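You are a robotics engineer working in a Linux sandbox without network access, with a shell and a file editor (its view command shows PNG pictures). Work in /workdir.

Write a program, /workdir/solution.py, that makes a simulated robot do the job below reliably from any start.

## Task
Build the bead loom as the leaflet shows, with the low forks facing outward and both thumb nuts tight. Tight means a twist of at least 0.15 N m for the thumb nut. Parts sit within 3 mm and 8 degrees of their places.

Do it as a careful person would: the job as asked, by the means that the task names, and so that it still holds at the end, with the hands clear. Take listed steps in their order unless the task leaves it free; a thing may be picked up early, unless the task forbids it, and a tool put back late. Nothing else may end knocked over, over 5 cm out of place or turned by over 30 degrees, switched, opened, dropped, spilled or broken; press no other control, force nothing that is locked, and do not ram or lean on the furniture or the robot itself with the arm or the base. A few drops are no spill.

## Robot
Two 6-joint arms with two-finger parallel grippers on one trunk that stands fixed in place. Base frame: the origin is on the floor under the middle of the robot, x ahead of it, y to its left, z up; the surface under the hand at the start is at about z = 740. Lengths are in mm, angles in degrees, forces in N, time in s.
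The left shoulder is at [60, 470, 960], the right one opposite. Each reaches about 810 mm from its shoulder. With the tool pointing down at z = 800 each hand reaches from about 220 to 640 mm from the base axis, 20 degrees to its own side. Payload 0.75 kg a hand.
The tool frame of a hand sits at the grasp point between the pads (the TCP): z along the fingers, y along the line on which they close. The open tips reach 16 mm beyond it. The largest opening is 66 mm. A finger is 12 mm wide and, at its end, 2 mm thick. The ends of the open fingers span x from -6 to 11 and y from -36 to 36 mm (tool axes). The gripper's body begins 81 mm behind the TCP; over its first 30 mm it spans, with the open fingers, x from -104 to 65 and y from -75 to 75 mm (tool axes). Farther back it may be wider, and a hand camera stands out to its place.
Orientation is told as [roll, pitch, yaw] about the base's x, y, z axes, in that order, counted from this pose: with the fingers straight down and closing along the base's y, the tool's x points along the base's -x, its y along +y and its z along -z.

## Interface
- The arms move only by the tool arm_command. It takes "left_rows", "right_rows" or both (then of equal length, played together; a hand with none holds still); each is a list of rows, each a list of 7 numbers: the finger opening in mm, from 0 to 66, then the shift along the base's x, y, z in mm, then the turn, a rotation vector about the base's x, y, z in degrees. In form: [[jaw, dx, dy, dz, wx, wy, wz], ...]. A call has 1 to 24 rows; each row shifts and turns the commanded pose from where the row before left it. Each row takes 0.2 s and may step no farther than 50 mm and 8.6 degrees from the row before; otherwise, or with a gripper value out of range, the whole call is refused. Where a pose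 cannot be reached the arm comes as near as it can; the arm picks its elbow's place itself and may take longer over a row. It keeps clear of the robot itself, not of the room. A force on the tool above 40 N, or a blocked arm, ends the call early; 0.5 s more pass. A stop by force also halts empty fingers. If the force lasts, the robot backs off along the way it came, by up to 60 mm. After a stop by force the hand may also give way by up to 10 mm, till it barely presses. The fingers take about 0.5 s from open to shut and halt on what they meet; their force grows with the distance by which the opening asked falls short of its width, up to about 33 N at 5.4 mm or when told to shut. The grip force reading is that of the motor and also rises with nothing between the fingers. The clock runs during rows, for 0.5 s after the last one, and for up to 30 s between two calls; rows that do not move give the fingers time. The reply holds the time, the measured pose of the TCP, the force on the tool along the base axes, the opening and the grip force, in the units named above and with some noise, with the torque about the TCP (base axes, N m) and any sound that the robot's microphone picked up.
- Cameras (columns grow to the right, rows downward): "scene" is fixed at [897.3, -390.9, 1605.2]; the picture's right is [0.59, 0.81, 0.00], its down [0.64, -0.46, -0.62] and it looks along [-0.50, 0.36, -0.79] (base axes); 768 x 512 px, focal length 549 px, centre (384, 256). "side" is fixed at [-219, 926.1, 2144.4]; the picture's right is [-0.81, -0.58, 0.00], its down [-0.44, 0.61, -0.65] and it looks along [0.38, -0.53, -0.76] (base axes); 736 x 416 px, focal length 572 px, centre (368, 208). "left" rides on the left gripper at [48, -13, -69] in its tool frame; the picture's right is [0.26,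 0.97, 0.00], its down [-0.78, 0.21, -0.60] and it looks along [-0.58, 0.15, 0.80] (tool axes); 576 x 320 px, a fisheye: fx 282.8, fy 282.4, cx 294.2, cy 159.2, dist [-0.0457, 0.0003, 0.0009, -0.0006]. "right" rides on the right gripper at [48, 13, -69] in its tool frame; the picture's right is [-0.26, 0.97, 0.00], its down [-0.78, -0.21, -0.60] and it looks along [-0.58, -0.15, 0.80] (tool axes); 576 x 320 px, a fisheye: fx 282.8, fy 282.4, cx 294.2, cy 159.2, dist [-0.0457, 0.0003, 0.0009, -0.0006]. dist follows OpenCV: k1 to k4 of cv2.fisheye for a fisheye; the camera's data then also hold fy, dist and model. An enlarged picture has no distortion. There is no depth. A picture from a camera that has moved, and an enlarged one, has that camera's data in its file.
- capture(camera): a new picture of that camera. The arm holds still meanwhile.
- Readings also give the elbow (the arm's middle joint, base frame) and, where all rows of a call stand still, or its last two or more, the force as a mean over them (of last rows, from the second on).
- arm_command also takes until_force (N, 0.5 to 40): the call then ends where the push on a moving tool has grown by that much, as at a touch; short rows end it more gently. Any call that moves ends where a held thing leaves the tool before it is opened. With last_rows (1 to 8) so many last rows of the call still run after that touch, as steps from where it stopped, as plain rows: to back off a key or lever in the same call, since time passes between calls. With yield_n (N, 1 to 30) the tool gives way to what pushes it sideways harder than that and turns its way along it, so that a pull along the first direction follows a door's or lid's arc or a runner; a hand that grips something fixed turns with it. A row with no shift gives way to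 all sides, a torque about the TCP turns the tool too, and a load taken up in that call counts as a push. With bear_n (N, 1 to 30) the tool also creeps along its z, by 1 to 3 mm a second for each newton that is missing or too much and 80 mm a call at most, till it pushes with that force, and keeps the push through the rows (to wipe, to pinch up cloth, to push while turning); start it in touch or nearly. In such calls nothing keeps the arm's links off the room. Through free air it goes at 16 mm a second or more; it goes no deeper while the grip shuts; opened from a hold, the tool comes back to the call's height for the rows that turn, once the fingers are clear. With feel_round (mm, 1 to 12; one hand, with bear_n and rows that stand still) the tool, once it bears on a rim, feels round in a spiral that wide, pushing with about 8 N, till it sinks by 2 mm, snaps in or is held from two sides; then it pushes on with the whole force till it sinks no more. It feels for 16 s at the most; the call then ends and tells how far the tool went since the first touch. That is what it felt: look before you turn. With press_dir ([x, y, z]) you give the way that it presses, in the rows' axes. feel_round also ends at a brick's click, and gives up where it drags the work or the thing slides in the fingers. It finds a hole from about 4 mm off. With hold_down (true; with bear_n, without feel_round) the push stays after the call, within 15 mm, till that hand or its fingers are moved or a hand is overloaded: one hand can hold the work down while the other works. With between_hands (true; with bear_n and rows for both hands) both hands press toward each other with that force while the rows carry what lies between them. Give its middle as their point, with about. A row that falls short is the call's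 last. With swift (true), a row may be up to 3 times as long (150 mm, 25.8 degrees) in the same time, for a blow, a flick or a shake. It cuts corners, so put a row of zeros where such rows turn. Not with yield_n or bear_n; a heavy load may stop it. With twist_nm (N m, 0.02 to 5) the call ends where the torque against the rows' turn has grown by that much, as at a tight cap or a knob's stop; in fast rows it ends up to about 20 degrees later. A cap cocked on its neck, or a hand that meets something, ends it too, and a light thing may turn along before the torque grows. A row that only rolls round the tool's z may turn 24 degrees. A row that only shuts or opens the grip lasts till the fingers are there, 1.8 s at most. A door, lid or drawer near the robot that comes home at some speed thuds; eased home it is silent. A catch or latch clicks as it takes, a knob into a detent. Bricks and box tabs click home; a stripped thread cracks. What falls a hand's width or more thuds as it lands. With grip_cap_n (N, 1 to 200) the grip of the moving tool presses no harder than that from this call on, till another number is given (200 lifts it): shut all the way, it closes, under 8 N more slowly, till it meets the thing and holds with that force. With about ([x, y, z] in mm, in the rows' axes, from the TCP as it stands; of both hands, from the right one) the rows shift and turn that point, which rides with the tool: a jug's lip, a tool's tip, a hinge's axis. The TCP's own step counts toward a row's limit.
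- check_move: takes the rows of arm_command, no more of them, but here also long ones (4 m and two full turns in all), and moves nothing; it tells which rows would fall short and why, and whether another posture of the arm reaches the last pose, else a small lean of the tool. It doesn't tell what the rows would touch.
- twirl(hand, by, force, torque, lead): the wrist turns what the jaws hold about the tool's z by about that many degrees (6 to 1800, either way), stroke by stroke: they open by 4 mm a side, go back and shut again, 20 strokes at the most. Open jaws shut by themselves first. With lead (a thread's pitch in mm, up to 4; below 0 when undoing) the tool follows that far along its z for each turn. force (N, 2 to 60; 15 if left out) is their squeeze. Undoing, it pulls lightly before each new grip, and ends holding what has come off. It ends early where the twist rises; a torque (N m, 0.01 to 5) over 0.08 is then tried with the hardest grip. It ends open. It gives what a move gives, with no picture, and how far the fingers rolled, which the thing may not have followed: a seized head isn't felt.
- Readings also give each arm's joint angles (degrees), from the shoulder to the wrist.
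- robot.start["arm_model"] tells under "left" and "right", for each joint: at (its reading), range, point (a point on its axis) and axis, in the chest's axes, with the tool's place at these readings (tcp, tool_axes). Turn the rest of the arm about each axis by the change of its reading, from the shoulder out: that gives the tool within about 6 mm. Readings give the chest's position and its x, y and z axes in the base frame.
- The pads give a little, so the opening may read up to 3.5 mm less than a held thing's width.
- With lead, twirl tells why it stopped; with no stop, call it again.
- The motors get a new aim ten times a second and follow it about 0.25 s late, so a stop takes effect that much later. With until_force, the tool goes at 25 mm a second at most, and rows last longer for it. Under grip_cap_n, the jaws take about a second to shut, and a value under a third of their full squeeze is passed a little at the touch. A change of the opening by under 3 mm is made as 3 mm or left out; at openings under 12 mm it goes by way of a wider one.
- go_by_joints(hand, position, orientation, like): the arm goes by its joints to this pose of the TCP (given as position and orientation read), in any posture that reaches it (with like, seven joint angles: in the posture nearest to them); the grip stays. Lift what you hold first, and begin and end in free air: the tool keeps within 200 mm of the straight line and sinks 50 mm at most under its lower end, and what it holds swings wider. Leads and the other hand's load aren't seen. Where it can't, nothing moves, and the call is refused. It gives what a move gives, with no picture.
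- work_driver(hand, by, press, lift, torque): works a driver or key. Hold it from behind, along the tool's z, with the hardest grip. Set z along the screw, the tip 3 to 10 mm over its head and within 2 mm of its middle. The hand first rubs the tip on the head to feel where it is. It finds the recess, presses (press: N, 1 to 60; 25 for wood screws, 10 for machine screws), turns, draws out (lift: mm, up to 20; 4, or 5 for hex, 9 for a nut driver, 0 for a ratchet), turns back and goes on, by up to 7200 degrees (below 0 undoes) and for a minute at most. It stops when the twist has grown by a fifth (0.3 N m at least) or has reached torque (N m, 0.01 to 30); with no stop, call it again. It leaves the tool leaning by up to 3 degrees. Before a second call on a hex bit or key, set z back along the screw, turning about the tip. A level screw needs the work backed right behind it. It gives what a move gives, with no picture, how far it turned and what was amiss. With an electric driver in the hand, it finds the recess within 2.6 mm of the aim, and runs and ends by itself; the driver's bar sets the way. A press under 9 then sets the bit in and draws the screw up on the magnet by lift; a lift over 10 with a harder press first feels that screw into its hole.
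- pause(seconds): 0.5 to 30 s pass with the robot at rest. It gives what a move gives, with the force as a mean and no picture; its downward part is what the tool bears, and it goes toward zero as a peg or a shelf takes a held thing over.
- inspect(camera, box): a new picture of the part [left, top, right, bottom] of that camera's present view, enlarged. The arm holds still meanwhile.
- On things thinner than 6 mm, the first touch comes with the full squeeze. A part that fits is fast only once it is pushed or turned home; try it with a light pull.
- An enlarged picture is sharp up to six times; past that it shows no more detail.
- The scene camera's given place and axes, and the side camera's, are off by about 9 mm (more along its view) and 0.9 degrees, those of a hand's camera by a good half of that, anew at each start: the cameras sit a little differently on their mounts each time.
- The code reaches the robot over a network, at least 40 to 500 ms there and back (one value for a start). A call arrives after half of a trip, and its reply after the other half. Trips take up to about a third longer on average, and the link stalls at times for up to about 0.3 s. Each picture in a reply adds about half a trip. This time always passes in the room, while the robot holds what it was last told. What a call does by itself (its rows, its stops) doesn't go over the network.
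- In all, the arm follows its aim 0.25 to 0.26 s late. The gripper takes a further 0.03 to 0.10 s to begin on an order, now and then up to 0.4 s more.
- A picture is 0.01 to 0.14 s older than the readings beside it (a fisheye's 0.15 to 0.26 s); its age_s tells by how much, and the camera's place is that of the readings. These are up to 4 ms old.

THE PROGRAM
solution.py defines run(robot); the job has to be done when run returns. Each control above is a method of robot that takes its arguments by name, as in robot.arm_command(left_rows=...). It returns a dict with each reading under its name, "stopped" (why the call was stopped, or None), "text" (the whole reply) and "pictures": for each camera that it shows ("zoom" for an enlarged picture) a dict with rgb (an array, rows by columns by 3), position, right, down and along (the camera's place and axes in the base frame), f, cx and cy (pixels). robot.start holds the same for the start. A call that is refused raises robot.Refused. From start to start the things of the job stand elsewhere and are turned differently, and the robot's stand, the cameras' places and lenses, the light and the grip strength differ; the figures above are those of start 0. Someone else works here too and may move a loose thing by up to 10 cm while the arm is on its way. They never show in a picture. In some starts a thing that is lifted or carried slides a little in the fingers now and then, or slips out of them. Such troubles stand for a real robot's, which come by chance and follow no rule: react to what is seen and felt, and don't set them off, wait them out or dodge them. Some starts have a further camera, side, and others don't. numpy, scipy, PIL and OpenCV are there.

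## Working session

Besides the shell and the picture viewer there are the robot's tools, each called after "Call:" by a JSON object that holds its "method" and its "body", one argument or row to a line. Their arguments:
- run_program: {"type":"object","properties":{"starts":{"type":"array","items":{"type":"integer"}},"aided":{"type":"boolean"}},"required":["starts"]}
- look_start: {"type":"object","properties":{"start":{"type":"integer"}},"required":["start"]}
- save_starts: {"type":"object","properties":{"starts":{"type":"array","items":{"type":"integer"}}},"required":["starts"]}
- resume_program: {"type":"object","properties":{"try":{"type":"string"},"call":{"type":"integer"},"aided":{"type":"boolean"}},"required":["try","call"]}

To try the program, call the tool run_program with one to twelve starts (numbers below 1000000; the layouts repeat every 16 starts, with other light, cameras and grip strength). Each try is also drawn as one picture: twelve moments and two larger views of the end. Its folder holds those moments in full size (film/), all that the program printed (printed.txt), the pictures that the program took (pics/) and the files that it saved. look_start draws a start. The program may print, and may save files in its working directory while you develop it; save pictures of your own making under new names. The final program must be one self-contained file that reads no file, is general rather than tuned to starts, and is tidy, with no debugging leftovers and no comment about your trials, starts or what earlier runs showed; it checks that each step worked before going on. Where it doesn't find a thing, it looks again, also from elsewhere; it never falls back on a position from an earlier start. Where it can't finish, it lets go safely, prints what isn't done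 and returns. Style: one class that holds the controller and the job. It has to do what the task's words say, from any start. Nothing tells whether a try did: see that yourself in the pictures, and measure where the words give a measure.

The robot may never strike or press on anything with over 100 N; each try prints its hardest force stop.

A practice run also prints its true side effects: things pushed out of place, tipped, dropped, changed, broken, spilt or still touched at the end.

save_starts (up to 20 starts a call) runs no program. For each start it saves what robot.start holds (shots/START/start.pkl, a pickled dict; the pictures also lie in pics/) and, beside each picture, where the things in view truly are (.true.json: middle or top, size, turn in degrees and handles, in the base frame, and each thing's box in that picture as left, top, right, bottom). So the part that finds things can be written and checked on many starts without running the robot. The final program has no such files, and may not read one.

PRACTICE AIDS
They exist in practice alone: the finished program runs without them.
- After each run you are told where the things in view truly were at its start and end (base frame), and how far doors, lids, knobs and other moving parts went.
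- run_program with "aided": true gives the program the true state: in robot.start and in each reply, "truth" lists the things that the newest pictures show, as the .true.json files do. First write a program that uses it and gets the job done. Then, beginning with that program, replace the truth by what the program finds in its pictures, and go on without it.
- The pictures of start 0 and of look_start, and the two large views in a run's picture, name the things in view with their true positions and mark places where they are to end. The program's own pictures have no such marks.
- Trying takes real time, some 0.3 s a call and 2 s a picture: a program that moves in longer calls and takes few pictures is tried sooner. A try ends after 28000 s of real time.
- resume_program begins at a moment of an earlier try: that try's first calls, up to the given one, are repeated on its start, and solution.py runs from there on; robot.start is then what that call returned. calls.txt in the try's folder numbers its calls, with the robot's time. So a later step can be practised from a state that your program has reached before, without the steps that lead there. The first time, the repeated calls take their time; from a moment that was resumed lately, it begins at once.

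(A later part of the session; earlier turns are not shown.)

Call:
{"method": "run_program", "body": {
  "starts": [29,32,33,34,37,39]
}}

```text
start 29: the program ran to its end; ended at 1653 s after 1231 calls; force stops 0; side effects: none; picture: runs/045_start29/film.png
truly, at the start (base frame, mm): loom base middle [476.0, 48.0, 773.0], turned -92.0 degrees; loom upright middle [607.0, 398.0, 790.0], turned -81.0 degrees; loom upright middle [536.0, 386.0, 790.0], turned -81.0 degrees; loom upright middle [622.0, 303.0, 790.0], turned -81.0 degrees; loom upright middle [551.0, 291.0, 790.0], turned -81.0 degrees; warp roller middle [513.0, -227.0, 761.0], turned -124.0 degrees; spring bar middle [485.0, -268.0, 759.0], turned -124.0 degrees; warp roller middle [457.0, -309.0, 761.0], turned -124.0 degrees; spring bar middle [429.0, -351.0, 759.0], turned -124.0 degrees; teal thread spool middle [336.0, -46.0, 758.0], turned -65.0 degrees; red thread spool middle [637.0, -65.0, 758.0], turned 32.0 degrees; bead cup middle [697.0, -306.0, 754.0], turned -109.0 degrees; thumb nut middle [310.0, 85.0, 746.0], turned 155.0 degrees; thumb nut middle [648.0, -178.0, 746.0], turned 0.0 degrees; bar cradle middle [470.0, -289.0, 751.0], turned -124.0 degrees; parts block middle [578.0, 348.0, 749.0], turned -81.0 degrees
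truly, at the end (base frame, mm): loom base middle [433.0, 67.0, 773.0], turned -110.0 degrees; loom upright middle [371.0, -44.0, 792.0], turned -110.0 degrees; loom upright middle [552.0, 158.0, 792.0], turned 70.0 degrees; loom upright middle [458.0, 192.0, 792.0], turned 70.0 degrees; loom upright middle [464.0, -79.0, 792.0], turned -110.0 degrees; warp roller middle [510.0, 186.0, 791.0], turned 70.0 degrees; spring bar middle [498.0, 159.0, 827.0], turned -110.0 degrees; warp roller middle [413.0, -73.0, 791.0], turned -110.0 degrees; spring bar middle [424.0, -46.0, 827.0], turned -110.0 degrees; teal thread spool middle [399.0, 152.0, 778.0], turned -38.0 degrees; red thread spool middle [376.0, 91.0, 778.0], turned 80.0 degrees; bead cup middle [354.0, 27.0, 767.0], turned -51.0 degrees; thumb nut middle [375.0, 91.0, 802.0], turned -102.0 degrees; thumb nut middle [398.0, 153.0, 802.0], turned -129.0 degrees; white earring box middle [422.0, -768.0, 753.0], turned -94.0 degrees; teal bracelet box middle [335.0, -880.0, 753.0], turned -88.0 degrees
Setback: the bead cup has left the fingers.
Setback: the hand did not come to rest at its goal.
Setback: the hand did not come to rest at its goal.
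Setback: the warp roller has left the fingers.
The loom is built.

start 32: the program ran to its end; ended at 1705 s after 1225 calls; force stops 0; side effects: none; picture: runs/045_start32/film.png
truly, at the start (base frame, mm): loom base middle [461.0, -3.0, 773.0], turned 83.0 degrees; loom upright middle [520.0, 392.0, 790.0], turned -61.0 degrees; loom upright middle [457.0, 357.0, 790.0], turned -61.0 degrees; loom upright middle [566.0, 308.0, 790.0], turned -61.0 degrees; loom upright middle [503.0, 273.0, 790.0], turned -61.0 degrees; warp roller middle [518.0, -223.0, 761.0], turned -90.0 degrees; spring bar middle [518.0, -273.0, 759.0], turned -90.0 degrees; warp roller middle [518.0, -323.0, 761.0], turned -90.0 degrees; spring bar middle [518.0, -373.0, 759.0], turned -90.0 degrees; teal thread spool middle [373.0, 280.0, 758.0], turned 102.0 degrees; red thread spool middle [341.0, -236.0, 758.0], turned 41.0 degrees; bead cup middle [347.0, -462.0, 754.0], turned -54.0 degrees; thumb nut middle [357.0, 335.0, 746.0], turned 87.0 degrees; thumb nut middle [309.0, -163.0, 746.0], turned -71.0 degrees; parts block middle [509.0, 336.0, 749.0], turned -61.0 degrees; bar cradle middle [518.0, -299.0, 751.0], turned -90.0 degrees
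truly, at the end (base frame, mm): loom base middle [381.0, 122.0, 773.0], turned 100.0 degrees; loom upright middle [379.0, 250.0, 792.0], turned 100.0 degrees; loom upright middle [324.0, -15.0, 792.0], turned -80.0 degrees; loom upright middle [423.0, 2.0, 792.0], turned -80.0 degrees; loom upright middle [281.0, 232.0, 792.0], turned 99.0 degrees; warp roller middle [329.0, 253.0, 791.0], turned 100.0 degrees; spring bar middle [333.0, 224.0, 827.0], turned 100.0 degrees; warp roller middle [377.0, -19.0, 791.0], turned -80.0 degrees; spring bar middle [372.0, 10.0, 827.0], turned -80.0 degrees; teal thread spool middle [454.0, 66.0, 778.0], turned 155.0 degrees; red thread spool middle [442.0, 132.0, 778.0], turned 74.0 degrees; bead cup middle [429.0, 197.0, 767.0], turned -8.0 degrees; thumb nut middle [454.0, 66.0, 802.0], turned 174.0 degrees; thumb nut middle [443.0, 131.0, 802.0], turned 35.0 degrees; white earring box middle [372.0, -818.0, 753.0], turned -94.0 degrees; teal bracelet box middle [285.0, -930.0, 753.0], turned -88.0 degrees
Setback: the bead cup has left the fingers.
Setback: the upright has left the fingers.
The loom is built.

start 33: the program ran to its end; ended at 670 s after 400 calls; force stops 0; side effects: none; picture: runs/045_start33/film.png
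truly, at the start (base frame, mm): loom base middle [465.0, 56.0, 773.0], turned 71.0 degrees; loom upright middle [485.0, 403.0, 790.0], turned -113.0 degrees; loom upright middle [419.0, 431.0, 790.0], turned -113.0 degrees; loom upright middle [448.0, 315.0, 790.0], turned -113.0 degrees; loom upright middle [381.0, 342.0, 790.0], turned -113.0 degrees; warp roller middle [511.0, -214.0, 761.0], turned -86.0 degrees; spring bar middle [514.0, -264.0, 759.0], turned -86.0 degrees; warp roller middle [517.0, -314.0, 761.0], turned -86.0 degrees; spring bar middle [521.0, -364.0, 759.0], turned -86.0 degrees; teal thread spool middle [276.0, 166.0, 758.0], turned -124.0 degrees; red thread spool middle [307.0, -426.0, 758.0], turned -23.0 degrees; bead cup middle [366.0, -365.0, 754.0], turned 90.0 degrees; thumb nut middle [300.0, 396.0, 746.0], turned -93.0 degrees; thumb nut middle [303.0, -209.0, 746.0], turned 19.0 degrees; parts block middle [435.0, 376.0, 749.0], turned -113.0 degrees; bar cradle middle [516.0, -290.0, 751.0], turned -86.0 degrees
truly, at the end (base frame, mm): loom base middle [375.0, -25.0, 773.0], turned 73.0 degrees; loom upright middle [485.0, 403.0, 790.0], turned -113.0 degrees; loom upright middle [419.0, 431.0, 790.0], turned -113.0 degrees; loom upright middle [448.0, 315.0, 790.0], turned -113.0 degrees; loom upright middle [381.0, 342.0, 790.0], turned -113.0 degrees; warp roller middle [511.0, -214.0, 761.0], turned -86.0 degrees; spring bar middle [514.0, -264.0, 759.0], turned -86.0 degrees; warp roller middle [517.0, -314.0, 761.0], turned -86.0 degrees; spring bar middle [521.0, -364.0, 759.0], turned -86.0 degrees; teal thread spool middle [414.0, -108.0, 778.0], turned -141.0 degrees; red thread spool middle [434.0, -44.0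, 778.0], turned 131.0 degrees; bead cup middle [366.0, -365.0, 754.0], turned 90.0 degrees; thumb nut middle [300.0, 396.0, 746.0], turned -93.0 degrees; thumb nut middle [466.0, -75.0, 752.0], turned 71.0 degrees; white earring box middle [372.0, -768.0, 753.0], turned -94.0 degrees; teal bracelet box middle [285.0, -880.0, 753.0], turned -88.0 degrees
Setback: the thumb nut has left the fingers.
Setback: the thumb nut is not seen where it should be.
Setback: the thumb nut is not seen where it should be.
Setback: the thumb nut is not seen where it should be.
Setback: the thumb nut is not seen where it should be.
Setback: the thumb nut is not seen where it should be.
Setback: the thumb nut is not seen where it should be.
Setback: the thumb nut is not seen where it should be.
Setback: the thumb nut is not seen where it should be.
Setback: the thumb nut is not seen where it should be.
Setback: the thumb nut is not seen where it should be.
Setback: the thumb nut is not seen where it should be.
Setback: the thumb nut is not seen where it should be.
Setback: the thumb nut is not seen where it should be.
Not done: nut not in its place; nut not in its place; cup not in its place; upright not in its place; upright not in its place; upright not in its place; upright not in its place; roller not in its place; roller not in its place; bar not in its place; bar not in its place

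start 34: the program ran to its end; ended at 1593 s after 1073 calls; force stops 0; side effects: none; picture: runs/045_start34/film.png
truly, at the start (base frame, mm): loom base middle [483.0, -105.0, 773.0], turned 44.0 degrees; loom upright middle [528.0, 244.0, 790.0], turned -83.0 degrees; loom upright middle [457.0, 236.0, 790.0], turned -83.0 degrees; loom upright middle [540.0, 149.0, 790.0], turned -83.0 degrees; loom upright middle [468.0, 140.0, 790.0], turned -83.0 degrees; warp roller middle [573.0, -349.0, 761.0], turned -90.0 degrees; spring bar middle [573.0, -400.0, 759.0], turned -90.0 degrees; warp roller middle [573.0, -449.0, 761.0], turned -90.0 degrees; spring bar middle [573.0, -500.0, 759.0], turned -90.0 degrees; teal thread spool middle [667.0, 148.0, 758.0], turned -88.0 degrees; red thread spool middle [424.0, -327.0, 758.0], turned -112.0 degrees; bead cup middle [420.0, -487.0, 754.0], turned 89.0 degrees; thumb nut middle [616.0, 293.0, 746.0], turned 67.0 degrees; thumb nut middle [436.0, -382.0, 746.0], turned 129.0 degrees; grooved sorting board middle [670.0, 865.0, 746.0], turned -90.0 degrees
truly, at the end (base frame, mm): loom base middle [384.0, -86.0, 773.0], turned 79.0 degrees; loom upright middle [329.0, 52.0, 792.0], turned 80.0 degrees; loom upright middle [427.0, 34.0, 792.0], turned 80.0 degrees; loom upright middle [282.0, -196.0, 792.0], turned -100.0 degrees; loom upright middle [380.0, -214.0, 792.0], turned -101.0 degrees; warp roller middle [329.0, -217.0, 791.0], turned -100.0 degrees; spring bar middle [334.0, -188.0, 827.0], turned -100.0 degrees; warp roller middle [381.0, 56.0, 791.0], turned -101.0 degrees; spring bar middle [376.0, 26.0, 827.0], turned -101.0 degrees; teal thread spool middle [432.0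, -165.0, 778.0], turned -106.0 degrees; red thread spool middle [444.0, -100.0, 778.0], turned -95.0 degrees; bead cup middle [455.0, -33.0, 767.0], turned 75.0 degrees; thumb nut middle [432.0, -165.0, 802.0], turned 103.0 degrees; thumb nut middle [444.0, -100.0, 802.0], turned 4.0 degrees; white earring box middle [422.0, -918.0, 753.0], turned -94.0 degrees
Setback: the red spool has left the fingers.
Setback: the thumb nut has left the fingers.
Setback: the thumb nut has left the fingers.
Setback: the arm was stopped.
Setback: the warp roller has left the fingers.
The loom is built.

start 37: the program ran to its end; ended at 1439 s after 784 calls; force stops 0; side effects: none; picture: runs/045_start37/film.png
truly, at the start (base frame, mm): loom base middle [514.0, -53.0, 773.0], turned -104.0 degrees; loom upright middle [647.0, 315.0, 790.0], turned -92.0 degrees; loom upright middle [576.0, 318.0, 790.0], turned -92.0 degrees; loom upright middle [643.0, 219.0, 790.0], turned -92.0 degrees; loom upright middle [571.0, 223.0, 790.0], turned -92.0 degrees; warp roller middle [564.0, -296.0, 761.0], turned -96.0 degrees; spring bar middle [558.0, -346.0, 759.0], turned -96.0 degrees; warp roller middle [553.0, -396.0, 761.0], turned -96.0 degrees; spring bar middle [547.0, -446.0, 759.0], turned -96.0 degrees; teal thread spool middle [307.0, 24.0, 758.0], turned 90.0 degrees; red thread spool middle [305.0, -122.0, 758.0], turned -143.0 degrees; bead cup middle [373.0, -320.0, 754.0], turned -97.0 degrees; thumb nut middle [295.0, 299.0, 746.0], turned -31.0 degrees; thumb nut middle [303.0, -343.0, 746.0], turned 24.0 degrees
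truly, at the end (base frame, mm): loom base middle [398.0, -88.0, 773.0], turned -73.0 degrees; loom upright middle [647.0, 315.0, 790.0], turned -92.0 degrees; loom upright middle [576.0, 318.0, 790.0], turned -92.0 degrees; loom upright middle [643.0, 219.0, 790.0], turned -92.0 degrees; loom upright middle [571.0, 223.0, 790.0], turned -92.0 degrees; warp roller middle [564.0, -296.0, 761.0], turned -96.0 degrees; spring bar middle [558.0, -346.0, 759.0], turned -96.0 degrees; warp roller middle [553.0, -396.0, 761.0], turned -96.0 degrees; spring bar middle [547.0, -446.0, 759.0], turned -96.0 degrees; teal thread spool middle [319.0, -41.0, 778.0], turned 94.0 degrees; red thread spool middle [338.0, -104.0, 778.0], turned -151.0 degrees; bead cup middle [373.0, -320.0, 754.0], turned -97.0 degrees; thumb nut middle [338.0, -104.0, 802.0], turned -77.0 degrees; thumb nut middle [339.0, -245.0, 752.0], turned 107.0 degrees; white earring box middle [422.0, -868.0, 753.0], turned -94.0 degrees; teal bracelet box middle [335.0, -980.0, 753.0], turned -88.0 degrees
Setback: the teal spool is not seen where it should be.
Setback: the red spool has left the fingers.
Setback: the thumb nut has left the fingers.
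Setback: no grip brings the thumb nut to its place.
Setback: the thumb nut is not seen where it should be.
Setback: the grip on the thumb nut missed.
Setback: the hand did not come to rest at its goal.
Setback: no grip brings the thumb nut to its place.
Setback: the thumb nut is not seen where it should be.
Setback: the grip on the thumb nut missed.
Setback: the thumb nut is not seen where it should be.
Setback: the thumb nut is not seen where it should be.
Setback: the thumb nut is not seen where it should be.
Setback: the thumb nut is not seen where it should be.
Not done: nut not in its place; cup not in its place; upright not in its place; upright not in its place; upright not in its place; upright not in its place; roller not in its place; roller not in its place; bar not in its place; bar not in its place

start 39: the program ran to its end; ended at 1827 s after 1150 calls; force stops 0; side effects: none; picture: runs/045_start39/film.png
truly, at the start (base frame, mm): loom base middle [561.0, -33.0, 773.0], turned -98.0 degrees; loom upright middle [594.0, 304.0, 790.0], turned -83.0 degrees; loom upright middle [522.0, 296.0, 790.0], turned -83.0 degrees; loom upright middle [605.0, 209.0, 790.0], turned -83.0 degrees; loom upright middle [534.0, 200.0, 790.0], turned -83.0 degrees; warp roller middle [585.0, -282.0, 761.0], turned -77.0 degrees; spring bar middle [597.0, -331.0, 759.0], turned -77.0 degrees; warp roller middle [608.0, -379.0, 761.0], turned -77.0 degrees; spring bar middle [620.0, -428.0, 759.0], turned -77.0 degrees; teal thread spool middle [674.0, 333.0, 758.0], turned 118.0 degrees; red thread spool middle [395.0, -80.0, 758.0], turned 54.0 degrees; bead cup middle [346.0, -368.0, 754.0], turned -105.0 degrees; thumb nut middle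 [348.0, 177.0, 746.0], turned 60.0 degrees; thumb nut middle [564.0, -515.0, 746.0], turned 177.0 degrees; bar cradle middle [603.0, -356.0, 751.0], turned -77.0 degrees
truly, at the end (base frame, mm): loom base middle [385.0, -70.0, 773.0], turned -81.0 degrees; loom upright middle [484.0, -181.0, 792.0], turned -81.0 degrees; loom upright middle [345.0, 52.0, 792.0], turned 99.0 degrees; loom upright middle [385.0, -197.0, 792.0], turned -81.0 degrees; loom upright middle [444.0, 68.0, 792.0], turned 99.0 degrees; warp roller middle [394.0, 73.0, 791.0], turned -81.0 degrees; spring bar middle [433.0, -172.0, 827.0], turned -81.0 degrees; warp roller middle [436.0, -202.0, 791.0], turned -81.0 degrees; spring bar middle [398.0, 43.0, 827.0], turned -81.0 degrees; teal thread spool middle [313.0, -13.0, 778.0], turned 104.0 degrees; red thread spool middle [323.0, -78.0, 778.0], turned 75.0 degrees; bead cup middle [336.0, -144.0, 767.0], turned -66.0 degrees; thumb nut middle [323.0, -78.0, 802.0], turned 165.0 degrees; thumb nut middle [313.0, -12.0, 802.0], turned 49.0 degrees; white earring box middle [472.0, -868.0, 753.0], turned -94.0 degrees
Setback: the thumb nut has left the fingers.
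Setback: the upright has left the fingers.
Setback: the spring bar has left the fingers.
Setback: the hand did not come to rest at its goal.
The loom is built.
```

```bash
cd /workdir; sed -n '/DROP/,$p' runs/045_start33/log.txt | grep -v "base score\|cradle score" | cut -c1-170 | head -32; echo; sed -n '/DROP thumb/,$p' runs/045_start37/log.txt | grep -v "base score\|cradle score" | cut -c1-170 | head -70
```

```text
[223] DROP thumb nut [ 398. -101.  834.] u 0.57
[226] REPORT Setback: the thumb nut has left the fingers.
[233]   fit68 pic39 thumb nut score 0.31 proof 0.31 n 65 sur 2.9 [-7.1  6.7  0.2 -0.  -0.   0.1]
[233]   match thumb nut pic39 close 1s 0.82@367,-97,29/3/t0 0.81@367,-95,25/180/t180 0.62@358,-147,32/-24/t90 0.61@357,-148,32/-38/t90
[233]   fit69 pic39 thumb nut score 0.83 proof 0.83 n 61 sur 0.7 [  0.   -0.1   0.3   0.1  -0.1 -15.9]
[236]   fit70 pic40 thumb nut score 0.83 proof 0.83 n 47 sur 1.1 [ 0.5 -0.7  0.4 -0.1 -0.1 -0.7]
[236] RECOG thumb nut True [ 398. -101.  843.] 130
[236] MOVE thumb nut [367. -97. 760.] right lean 0 w 24 cost 0.8 to seat [ -2. -62.  56.]
[239]   fit72 pic41 thumb nut score 0.78 proof 0.78 n 54 sur 3.6 [-0.3  1.1 -0.5 -0.1 -0.2 -0.6]
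[246]   settle 0 [ 0.92 -1.56] rot [ 0.1 -0.4 -0.2] 6 calls
[252]   fit74 pic42 thumb nut(held) score 0.56 proof 0.56 n 67 sur 2.6 [-0.3 -0.1 -3.4  0.2  0.4 -0. ]
[254]   fit76 pic43 thumb nut(held) score 0.56 proof 0.55 n 65 sur 1.1 [-0.6  0.2 -1.1  0.4  0.4  0. ]
[258]   settle 6.8 [0.53 6.01] rot [0.  1.  0.1] 3 calls
[264]   lower [2.37 1.77] F [ 0.5 -0.1 13. ] 6 calls
[265]   stroke 90.0 True q6 -36 M 0.09 w 22.3 g 28.2 off [ 1.8  5.7 23.4] z 62.1
[266]   stroke 90.0 True q6 53 M 0.12 w 22.6 g 27.9 off [10.5 -0.1 22.1] z 62.1
[267]   stroke 90.0 True q6 143 M 0.21 w 22.3 g 28.5 off [  7.9 -10.7  21.3] z 62.1
[274]   settle 3 [1.45 2.29] rot [ 0.1 -0.5 -0.7] 5 calls
[277]   fit78 pic44 thumb nut score 0.17 proof 0.17 n 79 sur 1.9 [ 0.4  0.1 -2.  -0.4  0.8  0. ]
[277] REPORT Setback: the thumb nut is not seen where it should be.
[284]   fit80 pic45 thumb nut score 0.30 proof 0.29 n 55 sur 3.1 [-0.3 -0.6 -2.7  0.4 -0.5 -0. ]
[284]   match thumb nut pic45 close 1s 0.43@404,-106,60/179/t180 0.43@436,-49,60/180/t180 0.41@430,-42,60/-180/t180 0.41@429,-43,64/-0/t0
[284]   match thumb nut pic45 close tumbled 1s 0.86@415,-60,97/-108/t176 0.81@415,-60,97/-173/t177 0.72@418,-58,93/-160/t152 0.71@417,-58,97/-164/t51
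[284]   fit81 pic45 thumb nut score 0.96 proof 0.84 n 35 sur 3.0 [ -3.6  -2.7  -1.5  32.8 -43.4  -0.5]
[290]   fit82 pic46 thumb nut score 0.17 proof 0.17 n 58 sur 1.4 [-1.  -1.2  0.9 -5.7 -5.1  0.7]
[290] RECOG thumb nut False [435. -45. 811.] 130
[298]   match thumb nut pic47 far 2s 0.49@466,-73,12/-174/t90 0.48@567,-191,18/-136/t90 0.44@440,-32,67/77/t90 0.43@440,-31,67/76/t90
[298]   match thumb nut pic48 far 1s 0.45@442,-42,60/180/t180 0.37@440,-32,67/69/t90 0.37@467,-73,12/-1/t90 0.30@494,348,12/152/t90
[298]   match thumb nut pic49 far 2s 0.63@466,-74,12/-25/t90 0.57@466,-74,12/-13/t90 0.51@567,-191,18/127/t90 0.46@435,-38,60/-176/t180
[298]   match thumb nut pic50 far 1s 0.31@717,-60,12/101/t90 0.23@726,-55,12/106/t90 0.18@745,-147,12/-101/t90 0.16@726,-161,11/99/t90
[298]   match thumb nut pic51 far 1s 0.32@397,398,30/113/t90 0.14@402,404,30/144/t90 0.03@566,501,12/-58/t90
[298]   match thumb nut pic52 far 1s 0.27@723,-157,12/164/t90 0.26@725,-156,11/-20/t90 0.20@716,-62,12/122/t90 0.17@717,-52,11/5/t90

[303] DROP thumb nut [ 351. -241.  815.] u 0.45
[306] REPORT Setback: the thumb nut has left the fingers.
[313]   fit77 pic48 thumb nut score 0.23 proof 0.23 n 57 sur 3.0 [ 9.1  2.5  0.2 -0.   0.   0.2]
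[313]   match thumb nut pic48 close 1s 0.68@340,-245,12/-166/t90 0.64@340,-245,12/-166/t90 0.48@342,-244,4/180/t180 0.47@342,-245,8/0/t0
[313]   fit78 pic48 thumb nut score 0.68 proof 0.68 n 45 sur 0.3 [ 0.  -0.1  0.1 -0.   0.1  0. ]
[316]   fit79 pic49 thumb nut score 0.55 proof 0.40 n 29 sur 1.3 [-1.   0.1 -0.  -0.1  0.3  1. ]
[316]   match thumb nut pic48 close tumbled 1s 0.56@342,-244,7/-57/t33 0.54@344,-248,13/174/t124 0.53@340,-246,21/-147/t57 0.46@345,-242,2/-53/t150
[316]   fit80 pic48 thumb nut score 0.54 proof 0.54 n 45 sur 0.9 [  4.1   1.3  -3.9   1.4 -12.7  -6.8]
[319]   fit81 pic50 thumb nut score 0.38 proof 0.38 n 41 sur 1.3 [-1.6 -0.7  4.2  0.6 -0.6  3.4]
[319] RECOG thumb nut False [ 351. -242.  823.] 130
[327]   match thumb nut pic51 far 2s 0.31@240,-113,12/-10/t90 0.23@217,-43,12/174/t90 0.11@222,19,12/-10/t90 0.09@234,95,12/-6/t90
[327]   match thumb nut pic52 far 2s 0.53@643,190,30/-15/t90 0.26@685,344,12/-15/t90 0.17@243,115,12/-7/t90 0.16@240,187,12/-84/t90
[327]   match thumb nut pic53 far 1s 0.72@340,-244,12/-161/t90 0.65@340,-244,12/2/t90 0.46@349,-107,60/-180/t180 0.43@338,-108,67/89/t90
[327]   match thumb nut pic54 far 2s 0.54@359,-234,32/-167/t90 0.48@340,-245,12/-165/t90 0.35@660,182,30/-96/t90 0.26@608,247,29/-85/t90
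[327]   match thumb nut pic55 far 1s 0.25@596,247,30/87/t90 0.23@246,14,12/81/t90 0.21@636,373,12/86/t90 0.18@615,373,12/94/t90
[327]   match thumb nut pic56 far 1s 0.44@359,-235,32/-163/t90 0.43@340,-245,12/-164/t90 0.42@356,-237,28/-0/t0 0.42@340,-245,12/-168/t90
[330]   fit90 pic57 thumb nut score 0.24 proof 0.24 n 59 sur 2.8 [ 7.5  3.9  0.1 -0.   0.   0.2]
[330]   match thumb nut pic57 close 1s 0.67@340,-245,12/-166/t90 0.55@341,-245,12/170/t90 0.54@340,-245,12/-165/t90 0.45@342,-245,8/0/t0
[330]   fit91 pic57 thumb nut score 0.67 proof 0.67 n 41 sur 0.2 [-0.  -0.   0.1 -0.   0.1 -0. ]
[333]   fit92 pic58 thumb nut score 0.49 proof 0.36 n 29 sur 0.9 [-0.2  0.2 -0.   0.1 -0.3  0.8]
[333]   match thumb nut pic57 close tumbled 1s 0.59@339,-247,26/-158/t116 0.58@342,-244,10/9/t39 0.57@339,-247,25/-145/t60 0.54@345,-242,1/-78/t31
[333]   fit93 pic57 thumb nut score 0.63 proof 0.57 n 41 sur 0.1 [-0.7 -0.1  1.7 -0.3  0.7 -1.3]
[336]   fit94 pic59 thumb nut score 0.35 proof 0.35 n 44 sur 1.2 [ 0.4 -0.1  0.   1.8 -1.2  0.6]
[336] RECOG thumb nut False [ 340. -244.  752.] 55
[341]   fit95 pic60 parts block score 0.73 proof 0.73 n 548 sur 1.2 [-0.5 -0.   0.3 -0.1  0.2 -0.1]
[341]   match thumb nut pic60 close 1s 0.42@573,192,30/-124/t90 0.33@588,191,30/-97/t90 0.32@598,192,30/-81/t90
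[341]   match thumb nut pic60 close tumbled 1s 0.46@636,236,32/-6/t67 0.38@606,189,34/-91/t72 0.37@638,236,32/12/t119 0.30@637,189,37/-104/t108
[341] RECOG thumb nut False [643. 190. 770.] 55
[345]   match thumb nut pic61 close 1s 0.46@340,-102,60/-180/t180 0.45@340,-102,60/-180/t180 0.42@339,-103,64/-7/t0 0.41@338,-103,64/-3/t0
[345]   match thumb nut pic61 close tumbled 1s 0.77@328,-122,100/-170/t3 0.75@332,-118,92/-141/t146 0.74@329,-121,97/150/t177 0.70@332,-117,90/-43/t147
[345]   fit97 pic61 thumb nut score 0.91 proof 0.91 n 59 sur 0.2 [-0.7 -0.9  1.1 -1.9  1.1 -2.2]
[348]   fit98 pic62 thumb nut score 0.19 proof 0.19 n 73 sur 2.7 [ 1.4  2.2 -0.6  1.2 -1.4 -1.9]
[348] RECOG thumb nut False [ 349. -107.  800.] 55
[351]   match thumb nut pic63 close 1s 0.52@279,22,32/-163/t90 0.42@228,94,12/-116/t90 0.42@228,94,12/-79/t90 0.40@228,94,12/-87/t90
[351]   match thumb nut pic63 close tumbled 1s 0.54@347,16,38/28/t118 0.51@347,17,37/10/t61 0.51@442,48,32/9/t28 0.49@235,89,18/-138/t145
[351] RECOG thumb nut False [340.   0. 740.] 170
[356]   match thumb nut pic64 close 1s 0.47@238,111,5/-172/t180 0.46@239,113,8/-8/t0 0.39@238,110,11/79/t90 0.37@238,110,12/87/t90
[356]   match thumb nut pic64 close tumbled 1s 0.49@241,126,22/1/t22 0.49@237,109,1/145/t154 0.47@235,108,0/69/t141 0.45@237,113,6/-44/t163
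[356] RECOG thumb nut False [340. 200. 740.] 170
[360]   fit101 pic65 thumb nut score 0.25 proof 0.25 n 62 sur 2.2 [-13.6  -5.2 -33.9  -0.1  -3.5   0.9]
[360]   match thumb nut pic65 close 1s 0.46@340,-245,9/-0/t0 0.39@357,-169,25/180/t180 0.38@214,-73,4/-179/t180 0.35@344,-238,4/177/t180
[360]   match thumb nut pic65 close tumbled 1s 0.48@417,-210,27/20/t50 0.46@417,-210,26/18/t130 0.46@217,-85,20/-80/t107 0.44@221,-97,31/-84/t63
[360] RECOG thumb nut False [ 340. -200.  740.] 170
[364]   match thumb nut pic66 close 1s 0.59@247,502,12/-179/t90 0.22@336,430,12/91/t90 0.14@423,422,11/92/t90 0.00@502,490,12/-62/t90
[364]   fit102 pic66 thumb nut score 0.61 proof 0.61 n 50 sur 0.7 [ 0.1 -0.4  0.8  0.   0.2 -1.9]
[367]   fit103 pic67 thumb nut score 0.29 proof 0.23 n 37 sur 1.6 [-0.6 -1.7  0.3 -0.1  0.1 -0. ]
[367]   match thumb nut pic66 close tumbled 1s 0.68@274,574,-27/90/t125 0.68@293,568,-19/90/t127 0.65@248,497,26/-161/t89 0.64@274,570,-22/86/t54
[367]   fit104 pic66 thumb nut score 0.82 proof 0.62 n 39 sur 1.0 [  1.5   9.  -12.7  -0.2   1.6   1. ]
[370]   fit105 pic68 thumb nut score 0.39 proof 0.33 n 34 sur 2.9 [-0.8 -7.1  6.5 -2.2 25.1 18. ]
[370] RECOG thumb nut False [340. 400. 740.] 170
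[374]   fit107 pic69 thumb nut score 0.19 proof 0.19 n 39 sur 1.2 [-3.  -1.9 -0.2 -0.  -0.  -0. ]
[374]   match thumb nut pic69 close 1s 0.72@341,-244,12/168/t90 0.70@341,-244,12/118/t90 0.48@344,-240,9/1/t0 0.38@345,-237,5/-180/t180
[374]   fit108 pic69 thumb nut score 0.73 proof 0.73 n 45 sur 0.5 [-0.  -0.1  0.4  0.   0.1 -0.2]
[377]   fit109 pic70 thumb nut score 0.53 proof 0.36 n 27 sur 1.0 [-0.1 -0.1  0.   0.1 -0.3  1.1]
[377]   match thumb nut pic69 close tumbled 1s 0.61@340,-249,19/-113/t62 0.53@345,-237,4/-108/t147 0.26@482,-451,18/5/t132 0.09@496,-312,16/-3/t140
[377]   fit110 pic69 thumb nut score 0.61 proof 0.59 n 50 sur 0.6 [-1.9 -5.   5.6  0.  -2.8 -3.1]
[380]   fit111 pic71 thumb nut score 0.40 proof 0.40 n 46 sur 1.4 [ 1.2  3.  -2.2  4.1  0.8  1.8]
[380] RECOG thumb nut False [ 340. -400.  740.] 170
[386]   match thumb nut pic72 close 1s 0.19@528,-171,12/25/t90 0.18@518,-101,12/-172/t90 0.17@525,-168,12/-169/t90 0.10@515,-127,12/-140/t90
[386]   match thumb nut pic72 close tumbled 1s 0.30@754,-55,9/-24/t31 0.24@722,150,6/-2/t146 0.22@717,135,8/-2/t137 0.10@736,95,6/-24/t34
[386] RECOG thumb nut False [580.   0. 740.] 170
[389]   fit113 pic73 parts block score 0.78 proof 0.78 n 591 sur 1.3 [-0.7  0.1  0.2 -0.1 -0.1  0. ]
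[389]   match thumb nut pic73 close 1s 0.30@640,188,30/91/t90 0.30@640,188,30/90/t90 0.28@727,167,12/-109/t90
[389]   match thumb nut pic73 close tumbled 1s 0.34@637,186,33/-98/t76 0.23@735,165,4/-98/t98 0.13@713,150,12/5/t127 0.07@739,218,17/-86/t94
[389] RECOG thumb nut False [580. 200. 740.] 170
[393]   match thumb nut pic74 close 1s 0.61@510,-305,33/-7/t90 0.59@510,-304,33/-5/t90 0.43@533,-270,18/-102/t90 0.27@556,-272,18/-88/t90
[393]   fit116 pic74 thumb nut score 0.70 proof 0.60 n 55 sur 1.4 [ 0.2  1.5 -0.6 -0.1 -0.5 -0.1]
[396]   fit117 pic75 thumb nut score 0.52 proof 0.38 n 29 sur 0.5 [-0.3  0.  -0.1 -0.  -0.   0.1]
[396]   match thumb nut pic74 close tumbled 1s 0.73@511,-308,25/-10/t96 0.68@512,-308,24/-15/t83 0.48@531,-266,40/-97/t99 0.47@585,-273,33/-106/t102
[396]   fit118 pic74 thumb nut score 0.86 proof 0.73 n 40 sur 0.0 [ 0.  -0.1 -0.2  0.7 -0.3  0. ]
```

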